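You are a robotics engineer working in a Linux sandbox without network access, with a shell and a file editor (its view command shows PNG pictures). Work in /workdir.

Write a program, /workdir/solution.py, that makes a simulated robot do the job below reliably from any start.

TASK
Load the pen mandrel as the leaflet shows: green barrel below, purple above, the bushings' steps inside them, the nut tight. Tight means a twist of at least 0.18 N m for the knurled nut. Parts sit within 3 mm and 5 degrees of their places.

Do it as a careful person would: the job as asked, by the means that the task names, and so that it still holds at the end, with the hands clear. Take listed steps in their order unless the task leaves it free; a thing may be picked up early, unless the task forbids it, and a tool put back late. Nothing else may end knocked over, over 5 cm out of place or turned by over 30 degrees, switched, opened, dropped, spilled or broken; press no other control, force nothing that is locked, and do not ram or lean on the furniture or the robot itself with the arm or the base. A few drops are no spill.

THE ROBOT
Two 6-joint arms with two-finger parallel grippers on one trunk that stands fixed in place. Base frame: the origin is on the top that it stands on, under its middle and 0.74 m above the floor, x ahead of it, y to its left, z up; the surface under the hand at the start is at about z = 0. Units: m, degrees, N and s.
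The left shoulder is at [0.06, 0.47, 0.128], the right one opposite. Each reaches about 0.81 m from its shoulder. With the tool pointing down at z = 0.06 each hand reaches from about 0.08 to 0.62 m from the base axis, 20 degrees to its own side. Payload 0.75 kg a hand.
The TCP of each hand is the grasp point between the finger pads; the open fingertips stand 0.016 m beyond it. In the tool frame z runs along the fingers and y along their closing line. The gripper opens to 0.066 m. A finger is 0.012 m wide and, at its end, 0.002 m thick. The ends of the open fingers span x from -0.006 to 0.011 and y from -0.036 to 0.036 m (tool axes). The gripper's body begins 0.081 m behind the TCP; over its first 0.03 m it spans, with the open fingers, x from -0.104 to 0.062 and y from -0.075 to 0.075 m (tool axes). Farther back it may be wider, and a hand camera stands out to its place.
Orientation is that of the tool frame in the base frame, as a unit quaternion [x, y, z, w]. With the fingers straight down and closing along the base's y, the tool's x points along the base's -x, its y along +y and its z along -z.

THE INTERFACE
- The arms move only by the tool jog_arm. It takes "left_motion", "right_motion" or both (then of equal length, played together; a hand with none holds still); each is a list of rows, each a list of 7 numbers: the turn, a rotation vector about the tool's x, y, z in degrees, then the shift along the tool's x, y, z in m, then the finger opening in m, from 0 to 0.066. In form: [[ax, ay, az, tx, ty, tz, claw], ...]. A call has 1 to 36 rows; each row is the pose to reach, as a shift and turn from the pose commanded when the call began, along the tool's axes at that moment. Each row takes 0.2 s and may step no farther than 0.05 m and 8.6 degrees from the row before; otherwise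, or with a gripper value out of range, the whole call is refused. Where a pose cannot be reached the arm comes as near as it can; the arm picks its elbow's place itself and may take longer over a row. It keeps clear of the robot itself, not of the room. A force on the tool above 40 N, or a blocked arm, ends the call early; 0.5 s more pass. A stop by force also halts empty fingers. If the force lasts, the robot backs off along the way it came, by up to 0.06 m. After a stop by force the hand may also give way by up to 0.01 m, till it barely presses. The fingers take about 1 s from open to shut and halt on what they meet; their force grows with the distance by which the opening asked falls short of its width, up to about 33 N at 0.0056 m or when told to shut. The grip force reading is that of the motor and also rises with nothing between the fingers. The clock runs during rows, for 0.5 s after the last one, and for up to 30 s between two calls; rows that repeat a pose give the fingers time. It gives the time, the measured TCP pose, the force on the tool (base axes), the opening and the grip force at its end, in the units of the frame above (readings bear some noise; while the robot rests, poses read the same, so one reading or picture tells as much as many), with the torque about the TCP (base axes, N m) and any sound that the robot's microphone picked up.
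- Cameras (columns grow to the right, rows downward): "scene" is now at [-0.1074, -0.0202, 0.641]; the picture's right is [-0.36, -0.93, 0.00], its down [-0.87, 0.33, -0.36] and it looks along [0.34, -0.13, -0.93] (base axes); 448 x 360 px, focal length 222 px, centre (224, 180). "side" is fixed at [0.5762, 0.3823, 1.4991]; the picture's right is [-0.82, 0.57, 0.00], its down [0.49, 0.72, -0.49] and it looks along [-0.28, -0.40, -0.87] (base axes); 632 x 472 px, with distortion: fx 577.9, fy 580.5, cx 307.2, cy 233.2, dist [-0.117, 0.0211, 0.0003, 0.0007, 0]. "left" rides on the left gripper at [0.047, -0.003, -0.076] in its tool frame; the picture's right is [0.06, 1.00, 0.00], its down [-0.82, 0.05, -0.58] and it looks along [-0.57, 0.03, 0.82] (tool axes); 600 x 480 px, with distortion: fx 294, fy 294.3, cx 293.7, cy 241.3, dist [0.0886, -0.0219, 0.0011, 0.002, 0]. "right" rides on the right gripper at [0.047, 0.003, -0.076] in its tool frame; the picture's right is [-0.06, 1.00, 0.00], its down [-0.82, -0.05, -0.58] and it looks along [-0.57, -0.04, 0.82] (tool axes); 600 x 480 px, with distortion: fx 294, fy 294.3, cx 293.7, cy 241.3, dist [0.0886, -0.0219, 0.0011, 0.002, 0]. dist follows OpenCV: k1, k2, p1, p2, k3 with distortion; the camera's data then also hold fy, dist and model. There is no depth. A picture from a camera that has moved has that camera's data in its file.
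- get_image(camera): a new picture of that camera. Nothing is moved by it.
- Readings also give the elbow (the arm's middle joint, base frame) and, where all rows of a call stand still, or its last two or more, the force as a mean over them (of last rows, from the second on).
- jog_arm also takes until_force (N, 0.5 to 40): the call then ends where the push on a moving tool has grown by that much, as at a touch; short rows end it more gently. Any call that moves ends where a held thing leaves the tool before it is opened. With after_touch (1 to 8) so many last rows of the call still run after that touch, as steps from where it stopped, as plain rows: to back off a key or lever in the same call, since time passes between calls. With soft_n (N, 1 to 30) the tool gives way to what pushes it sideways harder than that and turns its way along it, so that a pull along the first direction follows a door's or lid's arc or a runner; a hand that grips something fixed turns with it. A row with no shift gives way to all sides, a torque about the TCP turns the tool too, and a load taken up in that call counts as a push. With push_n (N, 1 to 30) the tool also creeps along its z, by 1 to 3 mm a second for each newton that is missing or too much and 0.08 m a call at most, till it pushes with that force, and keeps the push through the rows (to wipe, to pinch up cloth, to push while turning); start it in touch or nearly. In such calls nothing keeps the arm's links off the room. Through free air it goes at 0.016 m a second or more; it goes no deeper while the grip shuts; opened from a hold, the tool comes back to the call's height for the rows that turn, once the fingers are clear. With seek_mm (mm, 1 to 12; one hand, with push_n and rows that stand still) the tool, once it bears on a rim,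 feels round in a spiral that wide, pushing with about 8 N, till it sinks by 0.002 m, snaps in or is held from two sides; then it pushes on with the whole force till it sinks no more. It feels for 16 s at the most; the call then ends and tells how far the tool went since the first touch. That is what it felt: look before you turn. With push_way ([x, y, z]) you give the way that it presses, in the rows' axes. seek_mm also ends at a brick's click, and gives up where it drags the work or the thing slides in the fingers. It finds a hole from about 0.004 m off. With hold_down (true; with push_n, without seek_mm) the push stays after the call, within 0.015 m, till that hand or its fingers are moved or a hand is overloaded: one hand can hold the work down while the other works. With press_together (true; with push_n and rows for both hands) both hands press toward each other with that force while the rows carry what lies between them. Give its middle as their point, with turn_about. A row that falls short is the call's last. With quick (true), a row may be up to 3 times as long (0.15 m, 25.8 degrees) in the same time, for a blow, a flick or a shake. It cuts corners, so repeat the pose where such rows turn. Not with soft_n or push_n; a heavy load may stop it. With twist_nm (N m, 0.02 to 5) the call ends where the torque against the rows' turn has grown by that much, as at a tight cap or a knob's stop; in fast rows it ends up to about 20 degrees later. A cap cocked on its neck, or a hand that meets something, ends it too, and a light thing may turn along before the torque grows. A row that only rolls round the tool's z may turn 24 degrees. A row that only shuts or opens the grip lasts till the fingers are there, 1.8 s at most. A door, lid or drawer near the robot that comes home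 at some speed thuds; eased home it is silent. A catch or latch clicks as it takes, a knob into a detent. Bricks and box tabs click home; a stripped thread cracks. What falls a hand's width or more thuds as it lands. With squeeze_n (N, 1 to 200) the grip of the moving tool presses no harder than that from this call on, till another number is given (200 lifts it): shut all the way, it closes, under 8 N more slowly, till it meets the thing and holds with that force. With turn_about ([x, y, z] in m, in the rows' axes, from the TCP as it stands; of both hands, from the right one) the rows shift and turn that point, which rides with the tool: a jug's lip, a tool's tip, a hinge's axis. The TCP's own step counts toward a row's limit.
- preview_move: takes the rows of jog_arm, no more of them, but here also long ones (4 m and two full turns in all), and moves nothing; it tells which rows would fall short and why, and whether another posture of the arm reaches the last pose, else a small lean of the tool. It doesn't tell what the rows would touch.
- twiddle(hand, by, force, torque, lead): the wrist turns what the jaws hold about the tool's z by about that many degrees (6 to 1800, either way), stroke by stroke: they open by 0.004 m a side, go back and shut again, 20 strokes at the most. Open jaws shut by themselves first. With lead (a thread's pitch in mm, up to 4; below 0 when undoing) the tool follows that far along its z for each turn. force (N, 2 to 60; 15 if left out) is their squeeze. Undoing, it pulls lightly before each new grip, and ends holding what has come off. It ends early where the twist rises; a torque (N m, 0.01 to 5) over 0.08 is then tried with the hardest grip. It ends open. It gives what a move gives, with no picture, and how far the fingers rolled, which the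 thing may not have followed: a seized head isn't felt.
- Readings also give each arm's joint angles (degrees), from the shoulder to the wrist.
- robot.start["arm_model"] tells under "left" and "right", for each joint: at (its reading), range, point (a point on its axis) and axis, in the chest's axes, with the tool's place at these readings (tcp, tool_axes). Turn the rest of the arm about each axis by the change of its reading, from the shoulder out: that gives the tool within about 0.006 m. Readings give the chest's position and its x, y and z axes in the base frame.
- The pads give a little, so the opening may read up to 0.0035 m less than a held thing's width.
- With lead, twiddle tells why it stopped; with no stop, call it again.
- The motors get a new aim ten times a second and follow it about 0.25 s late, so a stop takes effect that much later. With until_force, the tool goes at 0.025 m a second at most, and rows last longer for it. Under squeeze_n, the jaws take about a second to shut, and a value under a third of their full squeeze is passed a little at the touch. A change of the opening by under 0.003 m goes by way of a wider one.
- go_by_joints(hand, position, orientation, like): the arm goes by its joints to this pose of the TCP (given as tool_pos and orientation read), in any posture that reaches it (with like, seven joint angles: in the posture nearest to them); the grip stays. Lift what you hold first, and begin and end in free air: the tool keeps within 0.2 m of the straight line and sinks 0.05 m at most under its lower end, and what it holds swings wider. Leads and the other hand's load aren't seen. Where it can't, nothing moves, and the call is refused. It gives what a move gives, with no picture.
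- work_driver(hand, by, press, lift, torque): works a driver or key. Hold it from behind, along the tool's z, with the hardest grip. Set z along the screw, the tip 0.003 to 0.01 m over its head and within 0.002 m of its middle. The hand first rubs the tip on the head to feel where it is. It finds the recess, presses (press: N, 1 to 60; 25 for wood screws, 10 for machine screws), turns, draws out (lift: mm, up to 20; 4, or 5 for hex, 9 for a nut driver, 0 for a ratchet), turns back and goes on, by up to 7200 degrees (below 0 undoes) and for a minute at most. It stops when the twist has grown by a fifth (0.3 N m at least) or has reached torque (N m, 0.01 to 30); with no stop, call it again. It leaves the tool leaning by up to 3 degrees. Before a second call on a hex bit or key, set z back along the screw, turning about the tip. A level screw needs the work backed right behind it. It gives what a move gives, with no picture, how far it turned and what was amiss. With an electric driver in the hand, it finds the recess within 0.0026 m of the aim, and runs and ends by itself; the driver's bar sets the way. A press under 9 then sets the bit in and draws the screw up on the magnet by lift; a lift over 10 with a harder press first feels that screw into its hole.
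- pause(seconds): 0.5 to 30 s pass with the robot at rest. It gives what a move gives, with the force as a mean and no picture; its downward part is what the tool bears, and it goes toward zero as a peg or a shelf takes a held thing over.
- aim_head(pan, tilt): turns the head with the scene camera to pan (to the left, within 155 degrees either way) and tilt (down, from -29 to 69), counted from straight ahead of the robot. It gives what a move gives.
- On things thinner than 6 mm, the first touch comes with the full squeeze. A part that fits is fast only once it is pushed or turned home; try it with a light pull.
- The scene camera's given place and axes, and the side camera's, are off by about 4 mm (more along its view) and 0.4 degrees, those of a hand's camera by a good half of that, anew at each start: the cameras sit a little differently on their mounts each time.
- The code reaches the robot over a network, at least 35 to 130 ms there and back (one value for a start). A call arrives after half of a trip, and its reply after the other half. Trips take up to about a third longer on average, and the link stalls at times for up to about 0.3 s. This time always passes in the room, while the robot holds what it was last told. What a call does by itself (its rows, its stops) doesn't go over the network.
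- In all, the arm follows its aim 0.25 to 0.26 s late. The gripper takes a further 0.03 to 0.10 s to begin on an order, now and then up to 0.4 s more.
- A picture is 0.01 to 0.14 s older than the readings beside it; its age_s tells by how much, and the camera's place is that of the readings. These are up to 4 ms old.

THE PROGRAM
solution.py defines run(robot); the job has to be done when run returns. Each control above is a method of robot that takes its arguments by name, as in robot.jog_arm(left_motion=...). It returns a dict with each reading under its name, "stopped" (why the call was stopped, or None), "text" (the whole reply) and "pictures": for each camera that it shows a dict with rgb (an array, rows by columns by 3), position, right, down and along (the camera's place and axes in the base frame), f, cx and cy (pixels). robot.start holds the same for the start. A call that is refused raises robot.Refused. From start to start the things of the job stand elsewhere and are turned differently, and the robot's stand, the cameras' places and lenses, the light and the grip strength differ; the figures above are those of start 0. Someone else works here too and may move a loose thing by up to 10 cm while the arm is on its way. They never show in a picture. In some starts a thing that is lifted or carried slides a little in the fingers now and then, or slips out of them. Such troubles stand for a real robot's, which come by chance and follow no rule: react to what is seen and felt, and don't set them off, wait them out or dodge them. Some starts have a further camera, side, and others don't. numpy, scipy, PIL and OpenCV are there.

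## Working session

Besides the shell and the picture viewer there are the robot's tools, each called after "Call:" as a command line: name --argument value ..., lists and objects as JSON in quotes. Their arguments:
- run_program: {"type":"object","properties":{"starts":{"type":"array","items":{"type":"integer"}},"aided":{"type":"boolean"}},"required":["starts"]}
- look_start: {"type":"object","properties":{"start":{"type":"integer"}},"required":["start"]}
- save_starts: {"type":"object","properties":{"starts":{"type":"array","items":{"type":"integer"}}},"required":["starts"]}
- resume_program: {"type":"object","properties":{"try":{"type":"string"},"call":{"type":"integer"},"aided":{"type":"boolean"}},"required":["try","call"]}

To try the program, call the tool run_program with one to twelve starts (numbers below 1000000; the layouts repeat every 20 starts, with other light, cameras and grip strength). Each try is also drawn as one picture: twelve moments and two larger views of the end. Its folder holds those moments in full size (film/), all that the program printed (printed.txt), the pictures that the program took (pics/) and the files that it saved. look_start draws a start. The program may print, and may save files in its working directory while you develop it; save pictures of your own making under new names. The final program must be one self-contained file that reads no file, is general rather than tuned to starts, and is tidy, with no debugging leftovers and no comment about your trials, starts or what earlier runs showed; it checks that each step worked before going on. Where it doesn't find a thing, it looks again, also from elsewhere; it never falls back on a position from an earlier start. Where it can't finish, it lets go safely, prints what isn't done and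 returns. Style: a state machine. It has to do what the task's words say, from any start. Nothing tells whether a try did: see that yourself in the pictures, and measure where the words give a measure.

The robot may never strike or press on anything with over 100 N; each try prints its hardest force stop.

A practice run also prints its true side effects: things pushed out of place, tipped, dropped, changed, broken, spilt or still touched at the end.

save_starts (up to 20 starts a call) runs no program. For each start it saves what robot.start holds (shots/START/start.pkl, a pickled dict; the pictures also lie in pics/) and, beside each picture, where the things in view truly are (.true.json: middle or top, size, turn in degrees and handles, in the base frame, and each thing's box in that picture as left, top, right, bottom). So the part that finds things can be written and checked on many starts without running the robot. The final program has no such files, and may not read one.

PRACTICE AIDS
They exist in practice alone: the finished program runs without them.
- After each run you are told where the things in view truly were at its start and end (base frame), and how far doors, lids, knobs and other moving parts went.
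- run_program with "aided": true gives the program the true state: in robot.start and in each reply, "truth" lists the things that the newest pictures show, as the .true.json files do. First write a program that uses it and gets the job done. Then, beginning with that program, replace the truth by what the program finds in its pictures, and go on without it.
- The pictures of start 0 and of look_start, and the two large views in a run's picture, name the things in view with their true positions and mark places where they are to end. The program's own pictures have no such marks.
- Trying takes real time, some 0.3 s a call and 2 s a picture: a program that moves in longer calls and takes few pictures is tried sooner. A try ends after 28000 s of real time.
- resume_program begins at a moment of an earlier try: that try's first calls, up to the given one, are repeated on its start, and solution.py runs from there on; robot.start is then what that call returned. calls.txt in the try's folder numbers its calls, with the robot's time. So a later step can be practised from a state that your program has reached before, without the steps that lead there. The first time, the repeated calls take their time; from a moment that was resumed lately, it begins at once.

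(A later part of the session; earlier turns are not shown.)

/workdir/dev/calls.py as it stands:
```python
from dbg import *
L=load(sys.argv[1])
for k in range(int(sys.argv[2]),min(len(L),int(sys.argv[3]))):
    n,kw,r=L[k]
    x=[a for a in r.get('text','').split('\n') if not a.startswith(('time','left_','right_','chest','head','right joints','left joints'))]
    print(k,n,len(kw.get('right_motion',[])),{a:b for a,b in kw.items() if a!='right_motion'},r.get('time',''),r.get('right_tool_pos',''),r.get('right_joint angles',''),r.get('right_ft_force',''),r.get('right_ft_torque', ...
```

Call:
run_program --starts '[0,1,2,49,51,53,55,57,59,60,61,62]' --aided true

```text
start 0: the program ran to its end; ended at 715 s after 410 calls; force stops 0; side effects: none; picture: runs/017_start0/film.png
truly, at the start (base frame, m): black spacer middle [0.165, -0.12, 0.024], turned 90.0 degrees; end bushing middle [0.165, -0.4, 0.025], turned 90.0 degrees; green pen barrel middle [0.235, -0.37, 0.041], turned 90.0 degrees; double bushing middle [0.165, 0.0, 0.03], turned 90.0 degrees; purple pen barrel middle [0.235, -0.09, 0.036], turned 90.0 degrees; end bushing middle [0.165, -0.06, 0.027], turned 90.0 degrees; black spacer middle [0.165, -0.34, 0.024], turned 90.0 degrees; knurled nut middle [0.2, -0.46, 0.023], turned -90.0 degrees; mandrel leaflet middle [0.423, -0.329, 0.133], turned -91.0 degrees; blue t-shirt middle [0.342, 0.233, 0.031]; red t-shirt middle [0.668, -0.323, 0.031]; mandrel stand middle [0.2, -0.23, 0.126], turned -90.0 degrees; mandrel parts board middle [0.2, -0.23, 0.013], turned -90.0 degrees; folded green t-shirt middle [0.095, 0.195, 0.031], turned -89.0 degrees; folded green t-shirt middle [0.105, 0.199, 0.01], turned -91.0 degrees
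truly, at the end (base frame, m): black spacer middle [0.198, -0.227, 0.22], turned 62.0 degrees; end bushing middle [0.198, -0.227, 0.08], turned 84.0 degrees; green pen barrel middle [0.198, -0.227, 0.111], turned 122.0 degrees; double bushing middle [0.198, -0.227, 0.145], turned 61.0 degrees; purple pen barrel middle [0.198, -0.227, 0.174], turned 85.0 degrees; end bushing middle [0.198, -0.227, 0.199], turned 63.0 degrees; black spacer middle [0.198, -0.227, 0.06], turned 120.0 degrees; knurled nut middle [0.198, -0.227, 0.239], turned 22.0 degrees; mandrel stand middle [0.198, -0.227, 0.126], turned -97.0 degrees; blue t-shirt middle [0.342, 0.233, 0.031]; mandrel parts board middle [0.2, -0.23, 0.013], turned -90.0 degrees; mandrel leaflet middle [0.423, -0.329, 0.133], turned -91.0 degrees; folded green t-shirt middle [0.095, 0.195, 0.031], turned -89.0 degrees; folded green t-shirt middle [0.105, 0.199, 0.01], turned -91.0 degrees

start 1: the program ran to its end; ended at 728 s after 421 calls; force stops 0; side effects: none; picture: runs/017_start1/film.png
truly, at the start (base frame, m): green pen barrel middle [0.235, -0.37, 0.041], turned 90.0 degrees; purple pen barrel middle [0.235, -0.09, 0.036], turned 90.0 degrees; knurled nut middle [0.2, -0.46, 0.023], turned -90.0 degrees; mandrel leaflet middle [0.404, -0.265, 0.133], turned -93.0 degrees; blue t-shirt middle [0.342, 0.233, 0.031]; mandrel stand middle [0.2, -0.23, 0.126], turned -90.0 degrees; red t-shirt middle [0.668, -0.323, 0.031]; mandrel parts board middle [0.2, -0.23, 0.013], turned -90.0 degrees; folded green t-shirt middle [0.095, 0.195, 0.031], turned -89.0 degrees; folded green t-shirt middle [0.105, 0.199, 0.01], turned -91.0 degrees
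truly, at the end (base frame, m): black spacer middle [0.201, -0.23, 0.22], turned 71.0 degrees; end bushing middle [0.201, -0.23, 0.08], turned 127.0 degrees; green pen barrel middle [0.201, -0.23, 0.111], turned 126.0 degrees; double bushing middle [0.201, -0.23, 0.145], turned 64.0 degrees; purple pen barrel middle [0.201, -0.23, 0.174], turned 86.0 degrees; end bushing middle [0.201, -0.23, 0.199], turned 55.0 degrees; black spacer middle [0.201, -0.23, 0.06], turned 127.0 degrees; knurled nut middle [0.201, -0.231, 0.239], turned 32.0 degrees; mandrel stand middle [0.201, -0.231, 0.126], turned -94.0 degrees; blue t-shirt middle [0.342, 0.233, 0.031]; mandrel parts board middle [0.2, -0.23, 0.013], turned -90.0 degrees; mandrel leaflet middle [0.404, -0.265, 0.133], turned -93.0 degrees; folded green t-shirt middle [0.095, 0.195, 0.031], turned -89.0 degrees; folded green t-shirt middle [0.105, 0.199, 0.01], turned -91.0 degrees

start 2: the program ran to its end; ended at 704 s after 421 calls; force stops 0; side effects: none; picture: runs/017_start2/film.png
truly, at the start (base frame, m): green pen barrel middle [0.235, -0.37, 0.041], turned 90.0 degrees; purple pen barrel middle [0.235, -0.09, 0.036], turned 90.0 degrees; knurled nut middle [0.2, -0.46, 0.023], turned -90.0 degrees; mandrel leaflet middle [0.419, -0.326, 0.133], turned -93.0 degrees; blue t-shirt middle [0.342, 0.233, 0.031]; mandrel stand middle [0.2, -0.23, 0.126], turned -90.0 degrees; mandrel parts board middle [0.2, -0.23, 0.013], turned -90.0 degrees; folded green t-shirt middle [0.095, 0.195, 0.031], turned -89.0 degrees
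truly, at the end (base frame, m): black spacer middle [0.2, -0.23, 0.22], turned 72.0 degrees; end bushing middle [0.2, -0.229, 0.08], turned 130.0 degrees; green pen barrel middle [0.2, -0.229, 0.111], turned 131.0 degrees; double bushing middle [0.2, -0.23, 0.145], turned 59.0 degrees; purple pen barrel middle [0.2, -0.23, 0.174], turned 92.0 degrees; end bushing middle [0.2, -0.23, 0.199], turned 70.0 degrees; black spacer middle [0.2, -0.229, 0.06], turned 131.0 degrees; knurled nut middle [0.2, -0.23, 0.239], turned 33.0 degrees; mandrel stand middle [0.2, -0.23, 0.126], turned -92.0 degrees; blue t-shirt middle [0.342, 0.233, 0.031]; mandrel parts board middle [0.2, -0.23, 0.013], turned -90.0 degrees; mandrel leaflet middle [0.419, -0.326, 0.133], turned -93.0 degrees; folded green t-shirt middle [0.095, 0.195, 0.031], turned -89.0 degrees

start 49: the program ran to its end; ended at 791 s after 491 calls; force stops 0; side effects: none; picture: runs/017_start49/film.png
truly, at the start (base frame, m): green pen barrel middle [0.235, -0.37, 0.041], turned 90.0 degrees; purple pen barrel middle [0.235, -0.09, 0.036], turned 90.0 degrees; black spacer middle [0.165, -0.34, 0.024], turned 90.0 degrees; knurled nut middle [0.2, -0.46, 0.023], turned -90.0 degrees; mandrel leaflet middle [0.425, -0.275, 0.133], turned -87.0 degrees; blue t-shirt middle [0.342, 0.233, 0.031]; mandrel stand middle [0.2, -0.23, 0.126], turned -90.0 degrees; red t-shirt middle [0.668, -0.323, 0.031]; mandrel parts board middle [0.2, -0.23, 0.013], turned -90.0 degrees; folded green t-shirt middle [0.095, 0.195, 0.031], turned -89.0 degrees; folded green t-shirt middle [0.105, 0.199, 0.01], turned -91.0 degrees
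truly, at the end (base frame, m): black spacer middle [0.201, -0.231, 0.22], turned 62.0 degrees; end bushing middle [0.201, -0.232, 0.08], turned 84.0 degrees; green pen barrel middle [0.201, -0.232, 0.111], turned 119.0 degrees; double bushing middle [0.201, -0.232, 0.145], turned 54.0 degrees; purple pen barrel middle [0.201, -0.232, 0.174], turned 71.0 degrees; end bushing middle [0.201, -0.232, 0.199], turned 58.0 degrees; black spacer middle [0.202, -0.231, 0.06], turned 174.0 degrees; knurled nut middle [0.201, -0.231, 0.239], turned 24.0 degrees; mandrel stand middle [0.201, -0.231, 0.126], turned -103.0 degrees; blue t-shirt middle [0.342, 0.233, 0.031]; mandrel parts board middle [0.2, -0.23, 0.013], turned -90.0 degrees; mandrel leaflet middle [0.425, -0.275, 0.133], turned -87.0 degrees; folded green t-shirt middle [0.095, 0.195, 0.031], turned -89.0 degrees; folded green t-shirt middle [0.105, 0.199, 0.01], turned -91.0 degrees
[220] the upper end bushing is not between the fingers

start 51: the program ran to its end; ended at 737 s after 452 calls; force stops 0; side effects: none; picture: runs/017_start51/film.png
truly, at the start (base frame, m): green pen barrel middle [0.235, -0.37, 0.041], turned 90.0 degrees; purple pen barrel middle [0.235, -0.09, 0.036], turned 90.0 degrees; knurled nut middle [0.2, -0.46, 0.023], turned -90.0 degrees; mandrel leaflet middle [0.423, -0.319, 0.133], turned -91.0 degrees; blue t-shirt middle [0.342, 0.233, 0.031]; mandrel stand middle [0.2, -0.23, 0.126], turned -90.0 degrees; mandrel parts board middle [0.2, -0.23, 0.013], turned -90.0 degrees; folded green t-shirt middle [0.095, 0.195, 0.031], turned -89.0 degrees
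truly, at the end (base frame, m): black spacer middle [0.2, -0.228, 0.22], turned 67.0 degrees; end bushing middle [0.2, -0.228, 0.08], turned 124.0 degrees; green pen barrel middle [0.2, -0.228, 0.111], turned 124.0 degrees; double bushing middle [0.2, -0.228, 0.145], turned 64.0 degrees; purple pen barrel middle [0.2, -0.228, 0.174], turned 85.0 degrees; end bushing middle [0.2, -0.228, 0.199], turned 65.0 degrees; black spacer middle [0.2, -0.228, 0.06], turned 124.0 degrees; knurled nut middle [0.2, -0.229, 0.239], turned 26.0 degrees; mandrel stand middle [0.2, -0.229, 0.126], turned -97.0 degrees; blue t-shirt middle [0.342, 0.233, 0.031]; mandrel parts board middle [0.2, -0.23, 0.013], turned -90.0 degrees; mandrel leaflet middle [0.423, -0.319, 0.133], turned -91.0 degrees; folded green t-shirt middle [0.095, 0.195, 0.031], turned -89.0 degrees

start 53: the program ran to its end; ended at 762 s after 454 calls; force stops 0; side effects: none; picture: runs/017_start53/film.png
truly, at the start (base frame, m): green pen barrel middle [0.235, -0.37, 0.041], turned 90.0 degrees; purple pen barrel middle [0.235, -0.09, 0.036], turned 90.0 degrees; knurled nut middle [0.2, -0.46, 0.023], turned -90.0 degrees; mandrel leaflet middle [0.433, -0.316, 0.133], turned -81.0 degrees; blue t-shirt middle [0.342, 0.233, 0.031]; mandrel stand middle [0.2, -0.23, 0.126], turned -90.0 degrees; mandrel parts board middle [0.2, -0.23, 0.013], turned -90.0 degrees; folded green t-shirt middle [0.095, 0.195, 0.031], turned -89.0 degrees
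truly, at the end (base frame, m): black spacer middle [0.2, -0.229, 0.22], turned 70.0 degrees; end bushing middle [0.2, -0.229, 0.08], turned 128.0 degrees; green pen barrel middle [0.2, -0.229, 0.111], turned 127.0 degrees; double bushing middle [0.2, -0.229, 0.145], turned 65.0 degrees; purple pen barrel middle [0.2, -0.229, 0.174], turned 82.0 degrees; end bushing middle [0.2, -0.229, 0.199], turned 54.0 degrees; black spacer middle [0.2, -0.229, 0.06], turned 129.0 degrees; knurled nut middle [0.2, -0.229, 0.239], turned 30.0 degrees; mandrel stand middle [0.2, -0.229, 0.126], turned -93.0 degrees; blue t-shirt middle [0.342, 0.233, 0.031]; mandrel parts board middle [0.2, -0.23, 0.013], turned -90.0 degrees; mandrel leaflet middle [0.433, -0.316, 0.133], turned -81.0 degrees; folded green t-shirt middle [0.095, 0.195, 0.031], turned -89.0 degrees

start 55: the program ran to its end; ended at 897 s after 538 calls; force stops 0; side effects: none; picture: runs/017_start55/film.png
truly, at the start (base frame, m): black spacer middle [0.165, -0.12, 0.024], turned 90.0 degrees; end bushing middle [0.165, -0.4, 0.025], turned 90.0 degrees; green pen barrel middle [0.235, -0.37, 0.041], turned 90.0 degrees; double bushing middle [0.165, 0.0, 0.03], turned 90.0 degrees; purple pen barrel middle [0.235, -0.09, 0.036], turned 90.0 degrees; end bushing middle [0.165, -0.06, 0.027], turned 90.0 degrees; black spacer middle [0.165, -0.34, 0.024], turned 90.0 degrees; knurled nut middle [0.2, -0.46, 0.023], turned -90.0 degrees; mandrel leaflet middle [0.442, -0.3, 0.133], turned -96.0 degrees; blue t-shirt middle [0.342, 0.233, 0.031]; mandrel stand middle [0.2, -0.23, 0.126], turned -90.0 degrees; red t-shirt middle [0.668, -0.323, 0.031]; mandrel parts board middle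 [0.2, -0.23, 0.013], turned -90.0 degrees; folded green t-shirt middle [0.095, 0.195, 0.031], turned -89.0 degrees; folded green t-shirt middle [0.105, 0.199, 0.01], turned -91.0 degrees
truly, at the end (base frame, m): black spacer middle [0.199, -0.227, 0.22], turned 51.0 degrees; end bushing middle [0.199, -0.227, 0.08], turned 101.0 degrees; green pen barrel middle [0.199, -0.227, 0.111], turned 124.0 degrees; double bushing middle [0.199, -0.227, 0.145], turned 53.0 degrees; purple pen barrel middle [0.199, -0.227, 0.174], turned 80.0 degrees; end bushing middle [0.199, -0.227, 0.199], turned 51.0 degrees; black spacer middle [0.199, -0.227, 0.06], turned 128.0 degrees; knurled nut middle [0.199, -0.227, 0.239], turned 27.0 degrees; mandrel stand middle [0.199, -0.227, 0.126], turned -95.0 degrees; blue t-shirt middle [0.342, 0.233, 0.031]; mandrel parts board middle [0.2, -0.23, 0.013], turned -90.0 degrees; mandrel leaflet middle [0.442, -0.3, 0.133], turned -96.0 degrees; folded green t-shirt middle [0.095, 0.195, 0.031], turned -89.0 degrees; folded green t-shirt middle [0.105, 0.199, 0.01], turned -91.0 degrees
[67] the fingers do not get round the lower end bushing

start 57: the program ran to its end; ended at 689 s after 391 calls; force stops 0; side effects: none; picture: runs/017_start57/film.png
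truly, at the start (base frame, m): black spacer middle [0.165, -0.12, 0.024], turned 90.0 degrees; green pen barrel middle [0.235, -0.37, 0.041], turned 90.0 degrees; double bushing middle [0.165, 0.0, 0.03], turned 90.0 degrees; purple pen barrel middle [0.235, -0.09, 0.036], turned 90.0 degrees; end bushing middle [0.165, -0.06, 0.027], turned 90.0 degrees; black spacer middle [0.165, -0.34, 0.024], turned 90.0 degrees; knurled nut middle [0.2, -0.46, 0.023], turned -90.0 degrees; mandrel leaflet middle [0.446, -0.259, 0.133], turned -91.0 degrees; blue t-shirt middle [0.342, 0.233, 0.031]; mandrel stand middle [0.2, -0.23, 0.126], turned -90.0 degrees; mandrel parts board middle [0.2, -0.23, 0.013], turned -90.0 degrees; folded green t-shirt middle [0.095, 0.195, 0.031], turned -89.0 degrees
truly, at the end (base frame, m): black spacer middle [0.201, -0.231, 0.22], turned 70.0 degrees; end bushing middle [0.201, -0.231, 0.08], turned 126.0 degrees; green pen barrel middle [0.201, -0.231, 0.111], turned 126.0 degrees; double bushing middle [0.201, -0.231, 0.145], turned 64.0 degrees; purple pen barrel middle [0.201, -0.231, 0.174], turned 80.0 degrees; end bushing middle [0.201, -0.231, 0.199], turned 70.0 degrees; black spacer middle [0.201, -0.231, 0.06], turned 127.0 degrees; knurled nut middle [0.201, -0.231, 0.239], turned 29.0 degrees; mandrel stand middle [0.201, -0.231, 0.126], turned -93.0 degrees; mandrel parts board middle [0.2, -0.23, 0.013], turned -90.0 degrees; blue t-shirt middle [0.342, 0.233, 0.031]; mandrel leaflet middle [0.446, -0.259, 0.133], turned -91.0 degrees; folded green t-shirt middle [0.095, 0.195, 0.031], turned -89.0 degrees

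start 59: the program ran to its end; ended at 737 s after 430 calls; force stops 0; side effects: none; picture: runs/017_start59/film.png
truly, at the start (base frame, m): black spacer middle [0.165, -0.12, 0.024], turned 90.0 degrees; end bushing middle [0.165, -0.4, 0.025], turned 90.0 degrees; green pen barrel middle [0.235, -0.37, 0.041], turned 90.0 degrees; double bushing middle [0.165, 0.0, 0.03], turned 90.0 degrees; purple pen barrel middle [0.235, -0.09, 0.036], turned 90.0 degrees; end bushing middle [0.165, -0.06, 0.027], turned 90.0 degrees; black spacer middle [0.165, -0.34, 0.024], turned 90.0 degrees; knurled nut middle [0.2, -0.46, 0.023], turned -90.0 degrees; mandrel leaflet middle [0.413, -0.285, 0.133], turned -91.0 degrees; blue t-shirt middle [0.342, 0.233, 0.031]; red t-shirt middle [0.668, -0.323, 0.031]; mandrel stand middle [0.2, -0.23, 0.126], turned -90.0 degrees; mandrel parts board middle [0.2, -0.23, 0.013], turned -90.0 degrees; folded green t-shirt middle [0.095, 0.195, 0.031], turned -89.0 degrees; folded green t-shirt middle [0.105, 0.199, 0.01], turned -91.0 degrees
truly, at the end (base frame, m): black spacer middle [0.202, -0.232, 0.22], turned 49.0 degrees; end bushing middle [0.202, -0.231, 0.08], turned 118.0 degrees; green pen barrel middle [0.202, -0.231, 0.111], turned 126.0 degrees; double bushing middle [0.202, -0.231, 0.145], turned 66.0 degrees; purple pen barrel middle [0.201, -0.231, 0.174], turned 78.0 degrees; end bushing middle [0.202, -0.231, 0.199], turned 59.0 degrees; black spacer middle [0.202, -0.232, 0.06], turned 130.0 degrees; knurled nut middle [0.202, -0.231, 0.239], turned 30.0 degrees; mandrel stand middle [0.202, -0.231, 0.126], turned -93.0 degrees; blue t-shirt middle [0.342, 0.233, 0.031]; mandrel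 parts board middle [0.2, -0.23, 0.013], turned -90.0 degrees; mandrel leaflet middle [0.413, -0.285, 0.133], turned -91.0 degrees; folded green t-shirt middle [0.095, 0.195, 0.031], turned -89.0 degrees; folded green t-shirt middle [0.105, 0.199, 0.01], turned -91.0 degrees

start 60: the program ran to its end; ended at 1035 s after 585 calls; force stops 0; side effects: none; picture: runs/017_start60/film.png
truly, at the start (base frame, m): black spacer middle [0.165, -0.12, 0.024], turned 90.0 degrees; green pen barrel middle [0.235, -0.37, 0.041], turned 90.0 degrees; double bushing middle [0.165, 0.0, 0.03], turned 90.0 degrees; purple pen barrel middle [0.235, -0.09, 0.036], turned 90.0 degrees; end bushing middle [0.165, -0.06, 0.027], turned 90.0 degrees; black spacer middle [0.165, -0.34, 0.024], turned 90.0 degrees; knurled nut middle [0.2, -0.46, 0.023], turned -90.0 degrees; mandrel leaflet middle [0.423, -0.329, 0.133], turned -91.0 degrees; blue t-shirt middle [0.342, 0.233, 0.031]; red t-shirt middle [0.668, -0.323, 0.031]; mandrel stand middle [0.2, -0.23, 0.126], turned -90.0 degrees; mandrel parts board middle [0.2, -0.23, 0.013], turned -90.0 degrees; folded green t-shirt middle [0.095, 0.195, 0.031], turned -89.0 degrees; folded green t-shirt middle [0.105, 0.199, 0.01], turned -91.0 degrees
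truly, at the end (base frame, m): black spacer middle [0.203, -0.233, 0.22], turned 51.0 degrees; end bushing middle [0.203, -0.233, 0.08], turned 91.0 degrees; green pen barrel middle [0.203, -0.233, 0.111], turned 126.0 degrees; double bushing middle [0.203, -0.233, 0.145], turned 56.0 degrees; purple pen barrel middle [0.203, -0.233, 0.174], turned 79.0 degrees; end bushing middle [0.203, -0.233, 0.199], turned 67.0 degrees; black spacer middle [0.203, -0.233, 0.06], turned 127.0 degrees; knurled nut middle [0.203, -0.234, 0.239], turned 28.0 degrees; mandrel stand middle [0.203, -0.234, 0.126], turned -95.0 degrees; mandrel parts board middle [0.2, -0.23, 0.013], turned -90.0 degrees; blue t-shirt middle [0.342, 0.233, 0.031]; mandrel leaflet middle [0.423, -0.329, 0.133], turned -91.0 degrees; folded green t-shirt middle [0.095, 0.195, 0.031], turned -89.0 degrees; folded green t-shirt middle [0.105, 0.199, 0.01], turned -91.0 degrees
[174] test: moved
[293] test: moved
[401] test: moved

start 61: the program ran to its end; ended at 886 s after 536 calls; force stops 0; side effects: none; picture: runs/017_start61/film.png
truly, at the start (base frame, m): black spacer middle [0.165, -0.12, 0.024], turned 90.0 degrees; end bushing middle [0.165, -0.4, 0.025], turned 90.0 degrees; green pen barrel middle [0.235, -0.37, 0.041], turned 90.0 degrees; double bushing middle [0.165, 0.0, 0.03], turned 90.0 degrees; purple pen barrel middle [0.235, -0.09, 0.036], turned 90.0 degrees; end bushing middle [0.165, -0.06, 0.027], turned 90.0 degrees; black spacer middle [0.165, -0.34, 0.024], turned 90.0 degrees; knurled nut middle [0.2, -0.46, 0.023], turned -90.0 degrees; mandrel leaflet middle [0.404, -0.265, 0.133], turned -93.0 degrees; blue t-shirt middle [0.342, 0.233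, 0.031]; mandrel stand middle [0.2, -0.23, 0.126], turned -90.0 degrees; red t-shirt middle [0.668, -0.323, 0.031]; mandrel parts board middle [0.2, -0.23, 0.013], turned -90.0 degrees; folded green t-shirt middle [0.095, 0.195, 0.031], turned -89.0 degrees; folded green t-shirt middle [0.105, 0.199, 0.01], turned -91.0 degrees
truly, at the end (base frame, m): black spacer middle [0.201, -0.229, 0.22], turned -28.0 degrees; end bushing middle [0.201, -0.229, 0.08], turned 87.0 degrees; green pen barrel middle [0.201, -0.229, 0.111], turned 123.0 degrees; double bushing middle [0.201, -0.229, 0.145], turned 55.0 degrees; purple pen barrel middle [0.201, -0.229, 0.174], turned 89.0 degrees; end bushing middle [0.201, -0.229, 0.199], turned 61.0 degrees; black spacer middle [0.201, -0.229, 0.06], turned 123.0 degrees; knurled nut middle [0.201, -0.229, 0.243], turned 121.0 degrees; mandrel stand middle [0.201, -0.229, 0.126], turned -90.0 degrees; mandrel parts board middle [0.2, -0.23, 0.013], turned -90.0 degrees; mandrel leaflet middle [0.404, -0.265, 0.133], turned -93.0 degrees; blue t-shirt middle [0.342, 0.233, 0.031]; folded green t-shirt middle [0.095, 0.195, 0.031], turned -89.0 degrees; folded green t-shirt middle [0.105, 0.199, 0.01], turned -91.0 degrees
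[185] the purple barrel is not where it was
[321] the nut is not on the rod's tip
[355] the knurled nut is out of reach
[391] the knurled nut is out of reach
[426] the knurled nut is out of reach
[462] the knurled nut is out of reach
[534] test: nut
[536] Not done: knurled nut

start 62: the program ran to its end; ended at 208 s after 119 calls; force stops 0; side effects: none; picture: runs/017_start62/film.png
truly, at the start (base frame, m): black spacer middle [0.165, -0.12, 0.024], turned 90.0 degrees; end bushing middle [0.165, -0.4, 0.025], turned 90.0 degrees; green pen barrel middle [0.235, -0.37, 0.041], turned 90.0 degrees; double bushing middle [0.165, 0.0, 0.03], turned 90.0 degrees; purple pen barrel middle [0.235, -0.09, 0.036], turned 90.0 degrees; end bushing middle [0.165, -0.06, 0.027], turned 90.0 degrees; black spacer middle [0.165, -0.34, 0.024], turned 90.0 degrees; knurled nut middle [0.2, -0.46, 0.023], turned -90.0 degrees; mandrel leaflet middle [0.419, -0.326, 0.133], turned -93.0 degrees; blue t-shirt middle [0.342, 0.233, 0.031]; red t-shirt middle [0.668, -0.323, 0.031]; mandrel stand middle [0.2, -0.23, 0.126], turned -90.0 degrees; mandrel parts board middle [0.2, -0.23, 0.013], turned -90.0 degrees; folded green t-shirt middle [0.095, 0.195, 0.031], turned -89.0 degrees; folded green t-shirt middle [0.105, 0.199, 0.01], turned -91.0 degrees
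truly, at the end (base frame, m): black spacer middle [0.165, -0.12, 0.024], turned 90.0 degrees; end bushing middle [0.2, -0.23, 0.081], turned 130.0 degrees; green pen barrel middle [0.245, -0.334, 0.024], turned 161.0 degrees; double bushing middle [0.165, 0.0, 0.03], turned 90.0 degrees; purple pen barrel middle [0.235, -0.09, 0.036], turned 90.0 degrees; end bushing middle [0.165, -0.06, 0.027], turned 90.0 degrees; black spacer middle [0.2, -0.23, 0.06], turned 130.0 degrees; knurled nut middle [0.2, -0.46, 0.023], turned -90.0 degrees; mandrel leaflet middle [0.419, -0.326, 0.133], turned -93.0 degrees; mandrel stand middle [0.2, -0.23, 0.126], turned -90.0 degrees; blue t-shirt middle [0.342, 0.233, 0.031]; mandrel parts board middle [0.2, -0.23, 0.013], turned -90.0 degrees; folded green t-shirt middle [0.095, 0.195, 0.031], turned -89.0 degrees; folded green t-shirt middle [0.105, 0.199, 0.01], turned -91.0 degrees
[116] test: give up
[117] the part left the fingers
[119] Not done: green barrel, double bushing, purple barrel, upper end bushing, black spacer, knurled nut
```

```bash
cd /workdir
tail -12 runs/017_start62/trace.txt | cut -c1-330; cd dev; python calls.py 017_start62 112 119 | cut -c1-420
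```

```text
      r_read 0.2002 [ 28.5 -18.  145.5   2.4  52.3  -1. ]
[114] t=191.9 carry green barrel
      held 0.75 foot by [-0.  -0.1 -0.1] axis [-0.2 -0. ] -> [ 0.1 -0. ]
      rod [ 0.  -0.  -0.  -0.   0.2 -0.8] agr 0.81
      truth: [ 0.2  -0.23] yaw -90.0 end bushing [0.0, 0.0] z[0.07, 0.091] t0; green pen barrel [-1.0, 1.0] z[0.273, 0.327] t0; black spacer [0.0, 0.0] z[0.05, 0.07] t0
  TEST thread
test: give up
[116] t=196.0 give_up green barrel
the part left the fingers
[117] t=203.2 give_up green barrel
[117] t=203.2 get_clear green barrel
Not done: green barrel, double bushing, purple barrel, upper end bushing, black spacer, knurled nut
112 jog_arm 1 {} 188.6 [0.2353, -0.3671, 0.0497] [28.5, -17.9, 0.0, 145.4, 2.4, 52.4, -1.0] [5.2, 3.6, 0.8] [-0.07, 0.19, -0.01] []
113 jog_arm 3 {'squeeze_n': 200} 190.3 [0.2351, -0.3672, 0.0496] [28.5, -18.0, 0.0, 145.5, 2.4, 52.3, -1.0] [2.4, 1.9, 0.5] [0.09, -0.07, -0.05] []
114 jog_arm 5 {} 191.9 [0.2359, -0.367, 0.0694] [28.5, -20.8, 0.0, 143.2, 2.3, 57.3, -1.0] [0.5, 0.6, -5.9] [0.17, -0.11, -0.05] []
115 jog_arm 17 {} 196.0 [0.1961, -0.2281, 0.3092] [59.4, -13.8, 0.0, 89.3, 1.8, 104.2, -0.6] [-2.8, -4.5, -5.6] [-0.07, 0.13, 0.01] []
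116 get_image 0 {'camera': 'right'}      
117 jog_arm 17 {} 203.2 [0.2367, -0.363, 0.0794] [28.5, -21.4, 0.0, 141.5, 3.2, 59.8, -1.8] [0.7, 0.2, -2.8] [0.05, -0.06, -0.02] ['heard: thud', 'stopped in row 17 (right hand): the held thing left the tool; the commanded pose is now the measured one']
118 jog_arm 3 {} 205.0 [0.2367, -0.363, 0.0794] [28.5, -21.4, 0.0, 141.5, 3.2, 59.8, -1.8] [1.1, 0.4, -1.1] [0.03, -0.01, 0.02] []
```

```bash
cd /workdir; awk '/TEST start_nut/{f=1} f' runs/017_start61/trace.txt | grep -v settle | head -40 | cut -c1-250 | sed -E 's/truth: (.{30}).*(knurled)/truth \1 \2/'; grep -A14 "TEST lower" runs/017_start61/trace.txt | grep -E "rise|reseat|TEST"; grep -B6 "not between" runs/017_start49/trace.txt | cut -c1-200;  grep -B12 "do not get" runs/017_start55/trace.txt | cut -c1-260
```

```text
  TEST start_nut
[310] t=529.3 start_nut knurled nut
   [313] {'until_force': 18} p [ 0.205  -0.2273  0.2566] f [4.6, 6.6, 7.1] tz 0.01 w 0.0266 
      down_to 0.2340 left 3.3
[313] t=535.1 feel_in knurled nut
   [314] {'push_n': 8, 'seek_mm': 4} p [ 0.2079 -0.2206  0.2439] f [1.4, 1.3, 1.5] tz 0.03 w 0.0256 ['the right tool went since the first touch: [0.0028, 0.0069, -0.0129]', 'stopped in row 2 (right hand): it sank and bears again, or is held from two 
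   [316] {} p [ 0.2095 -0.2324  0.2439] f [-3.0, -5.4, -2.8] tz 0.04 w 0.0445 ['heard: thud']
[316] t=551.7 run_down knurled nut
      locate knurled nut 0.16 by [-5.3 -7.2  0. ]
the nut is not on the rod's tip
[321] t=560.5 recover knurled nut
[321] t=560.5 get_clear knurled nut
[323] t=563.6 take_stock knurled nut
      rod [-0.2  0.2  0.   0.6  1.9  0.3] agr 0.83
      truth: [ 0.201 -0.229] yaw -90.0 black spacer [0.0, 0.0] z[0.21, 0.23] t0; end bushing [-1.0, 0.0] z[0.07, 0.091] t0; green pen barrel [0.0, 0.0] z[0.084, 0.138] t0; double bushing [-1.0, 0.0] z[0.131, 0.159] t0; purple pen barrel [0.0, 0.0] z[
      rise knurled nut None
[325] t=568.2 search knurled nut
      scene Scene(board=array([ 0.203 , -0.2302,  0.016 ]), yaw=np.float64(89.93198606978125), foot=array([ 0.2031, -0.23  ,  0.016 ]), loaded=7)
       [ 0.1405 -0.3052  0.014 ] {'knurled nut': 0.77}
[355] t=605.8 choose knurled nut
[355] t=605.8 approach knurled nut
the knurled nut is out of reach
[355] t=605.8 recover knurled nut
[355] t=605.8 get_clear knurled nut
[357] t=614.7 take_stock knurled nut
      rod [-0.1  0.2  0.   0.4  1.5  0.5] agr 0.80
      truth: [ 0.201 -0.229] yaw -90.0 black spacer [0.0, 0.0] z[0.21, 0.23] t0; end bushing [-1.0, 0.0] z[0.07, 0.091] t0; green pen barrel [0.0, 0.0] z[0.084, 0.138] t0; double bushing [-1.0, 0.0] z[0.131, 0.159] t0; purple pen barrel [0.0, 0.0] z[
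      rise knurled nut None
[359] t=618.7 search knurled nut
      scene Scene(board=array([ 0.203 , -0.2302,  0.016 ]), yaw=np.float64(89.93198606978125), foot=array([ 0.2031, -0.23  ,  0.016 ]), loaded=7)
       [ 0.1404 -0.3066  0.014 ] {'knurled nut': 0.68}
[389] t=656.6 choose knurled nut
[389] t=656.6 approach knurled nut
the knurled nut is out of reach
[391] t=656.6 recover knurled nut
[391] t=656.6 get_clear knurled nut
[393] t=664.9 take_stock knurled nut
      rod [-0.2  0.2  0.   0.9  1.7  0.5] agr 0.75
      truth: [ 0.201 -0.229] yaw -90.0 black spacer [0.0, 0.0] z[0.21, 0.23] t0; end bushing [-1.0, 0.0] z[0.07, 0.091] t0; green pen barrel [0.0, 0.0] z[0.084, 0.138] t0; double bushing [-1.0, 0.0] z[0.131, 0.159] t0; purple pen barrel [0.0, 0.0] z[
      rise knurled nut None
  TEST lower
      rise green barrel 7.0
[143] t=230.4 reseat green barrel
  TEST lower
      rise purple barrel 7.0
[249] t=412.3 reseat purple barrel
      locate black spacer 0.58 by [-1.   0.5 -0.3]
[216] t=323.0 pick_up upper end bushing
      locate upper end bushing 0.58 by [-0.4  1.2 -0.6]
      settle True [-0.   0.1  0.2  0.3  0.2 -0.2]
   [220] {'squeeze_n': 200} p [ 0.1609 -0.0568  0.0418] f [2.2, 4.4, 3.9] tz 0.47 w 0.0324 
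      r_read 0.4309 [76.5 20.9 98.9  1.7 57.2 -2. ]
the upper end bushing is not between the fingers
      rise black spacer 0.0
[52] t=122.2 choose lower end bushing
[52] t=122.2 approach lower end bushing
      hold swing 0 lean -8 edge 0.0
      locate lower end bushing 0.73 by [0.3 1.1 0.1]
      locate upper end bushing 0.49 by [ 0.2  0.5 -0.4]
      locate double bushing 0.62 by [ 0.5 -3.  -0.7]
      locate black spacer 0.56 by [ 1.6  1.7 -0.1]
[64] t=131.5 pick_up lower end bushing
      locate lower end bushing 0.67 by [ 0.1 -0.4 -0.2]
   [67] {} p [ 0.1735 -0.3984  0.0403] f [1.2, 0.7, 3.6] tz -0.04 w 0.0455 ["right hand out of reach, approached as far as the arm can: row 1 (row 1: the arm would meet the robot's body; short by 0.006 m and 0.0 degrees)"]
      settle False [-0.1  0.2  0.3 -1.  -0.1 -6. ]
the fingers do not get round the lower end bushing
```

```bash
cd /workdir && ls && wc -l src/*.py
```

```text
dev
pics
runs
shots
solution.py
src
start0
tools_show.py
view
  207 src/a_geometry.py
   62 src/b_things.py
  109 src/c_picture.py
  254 src/d_arm.py
  142 src/e_scene.py
  152 src/f_parts.py
  528 src/g_job.py
 1454 total
```

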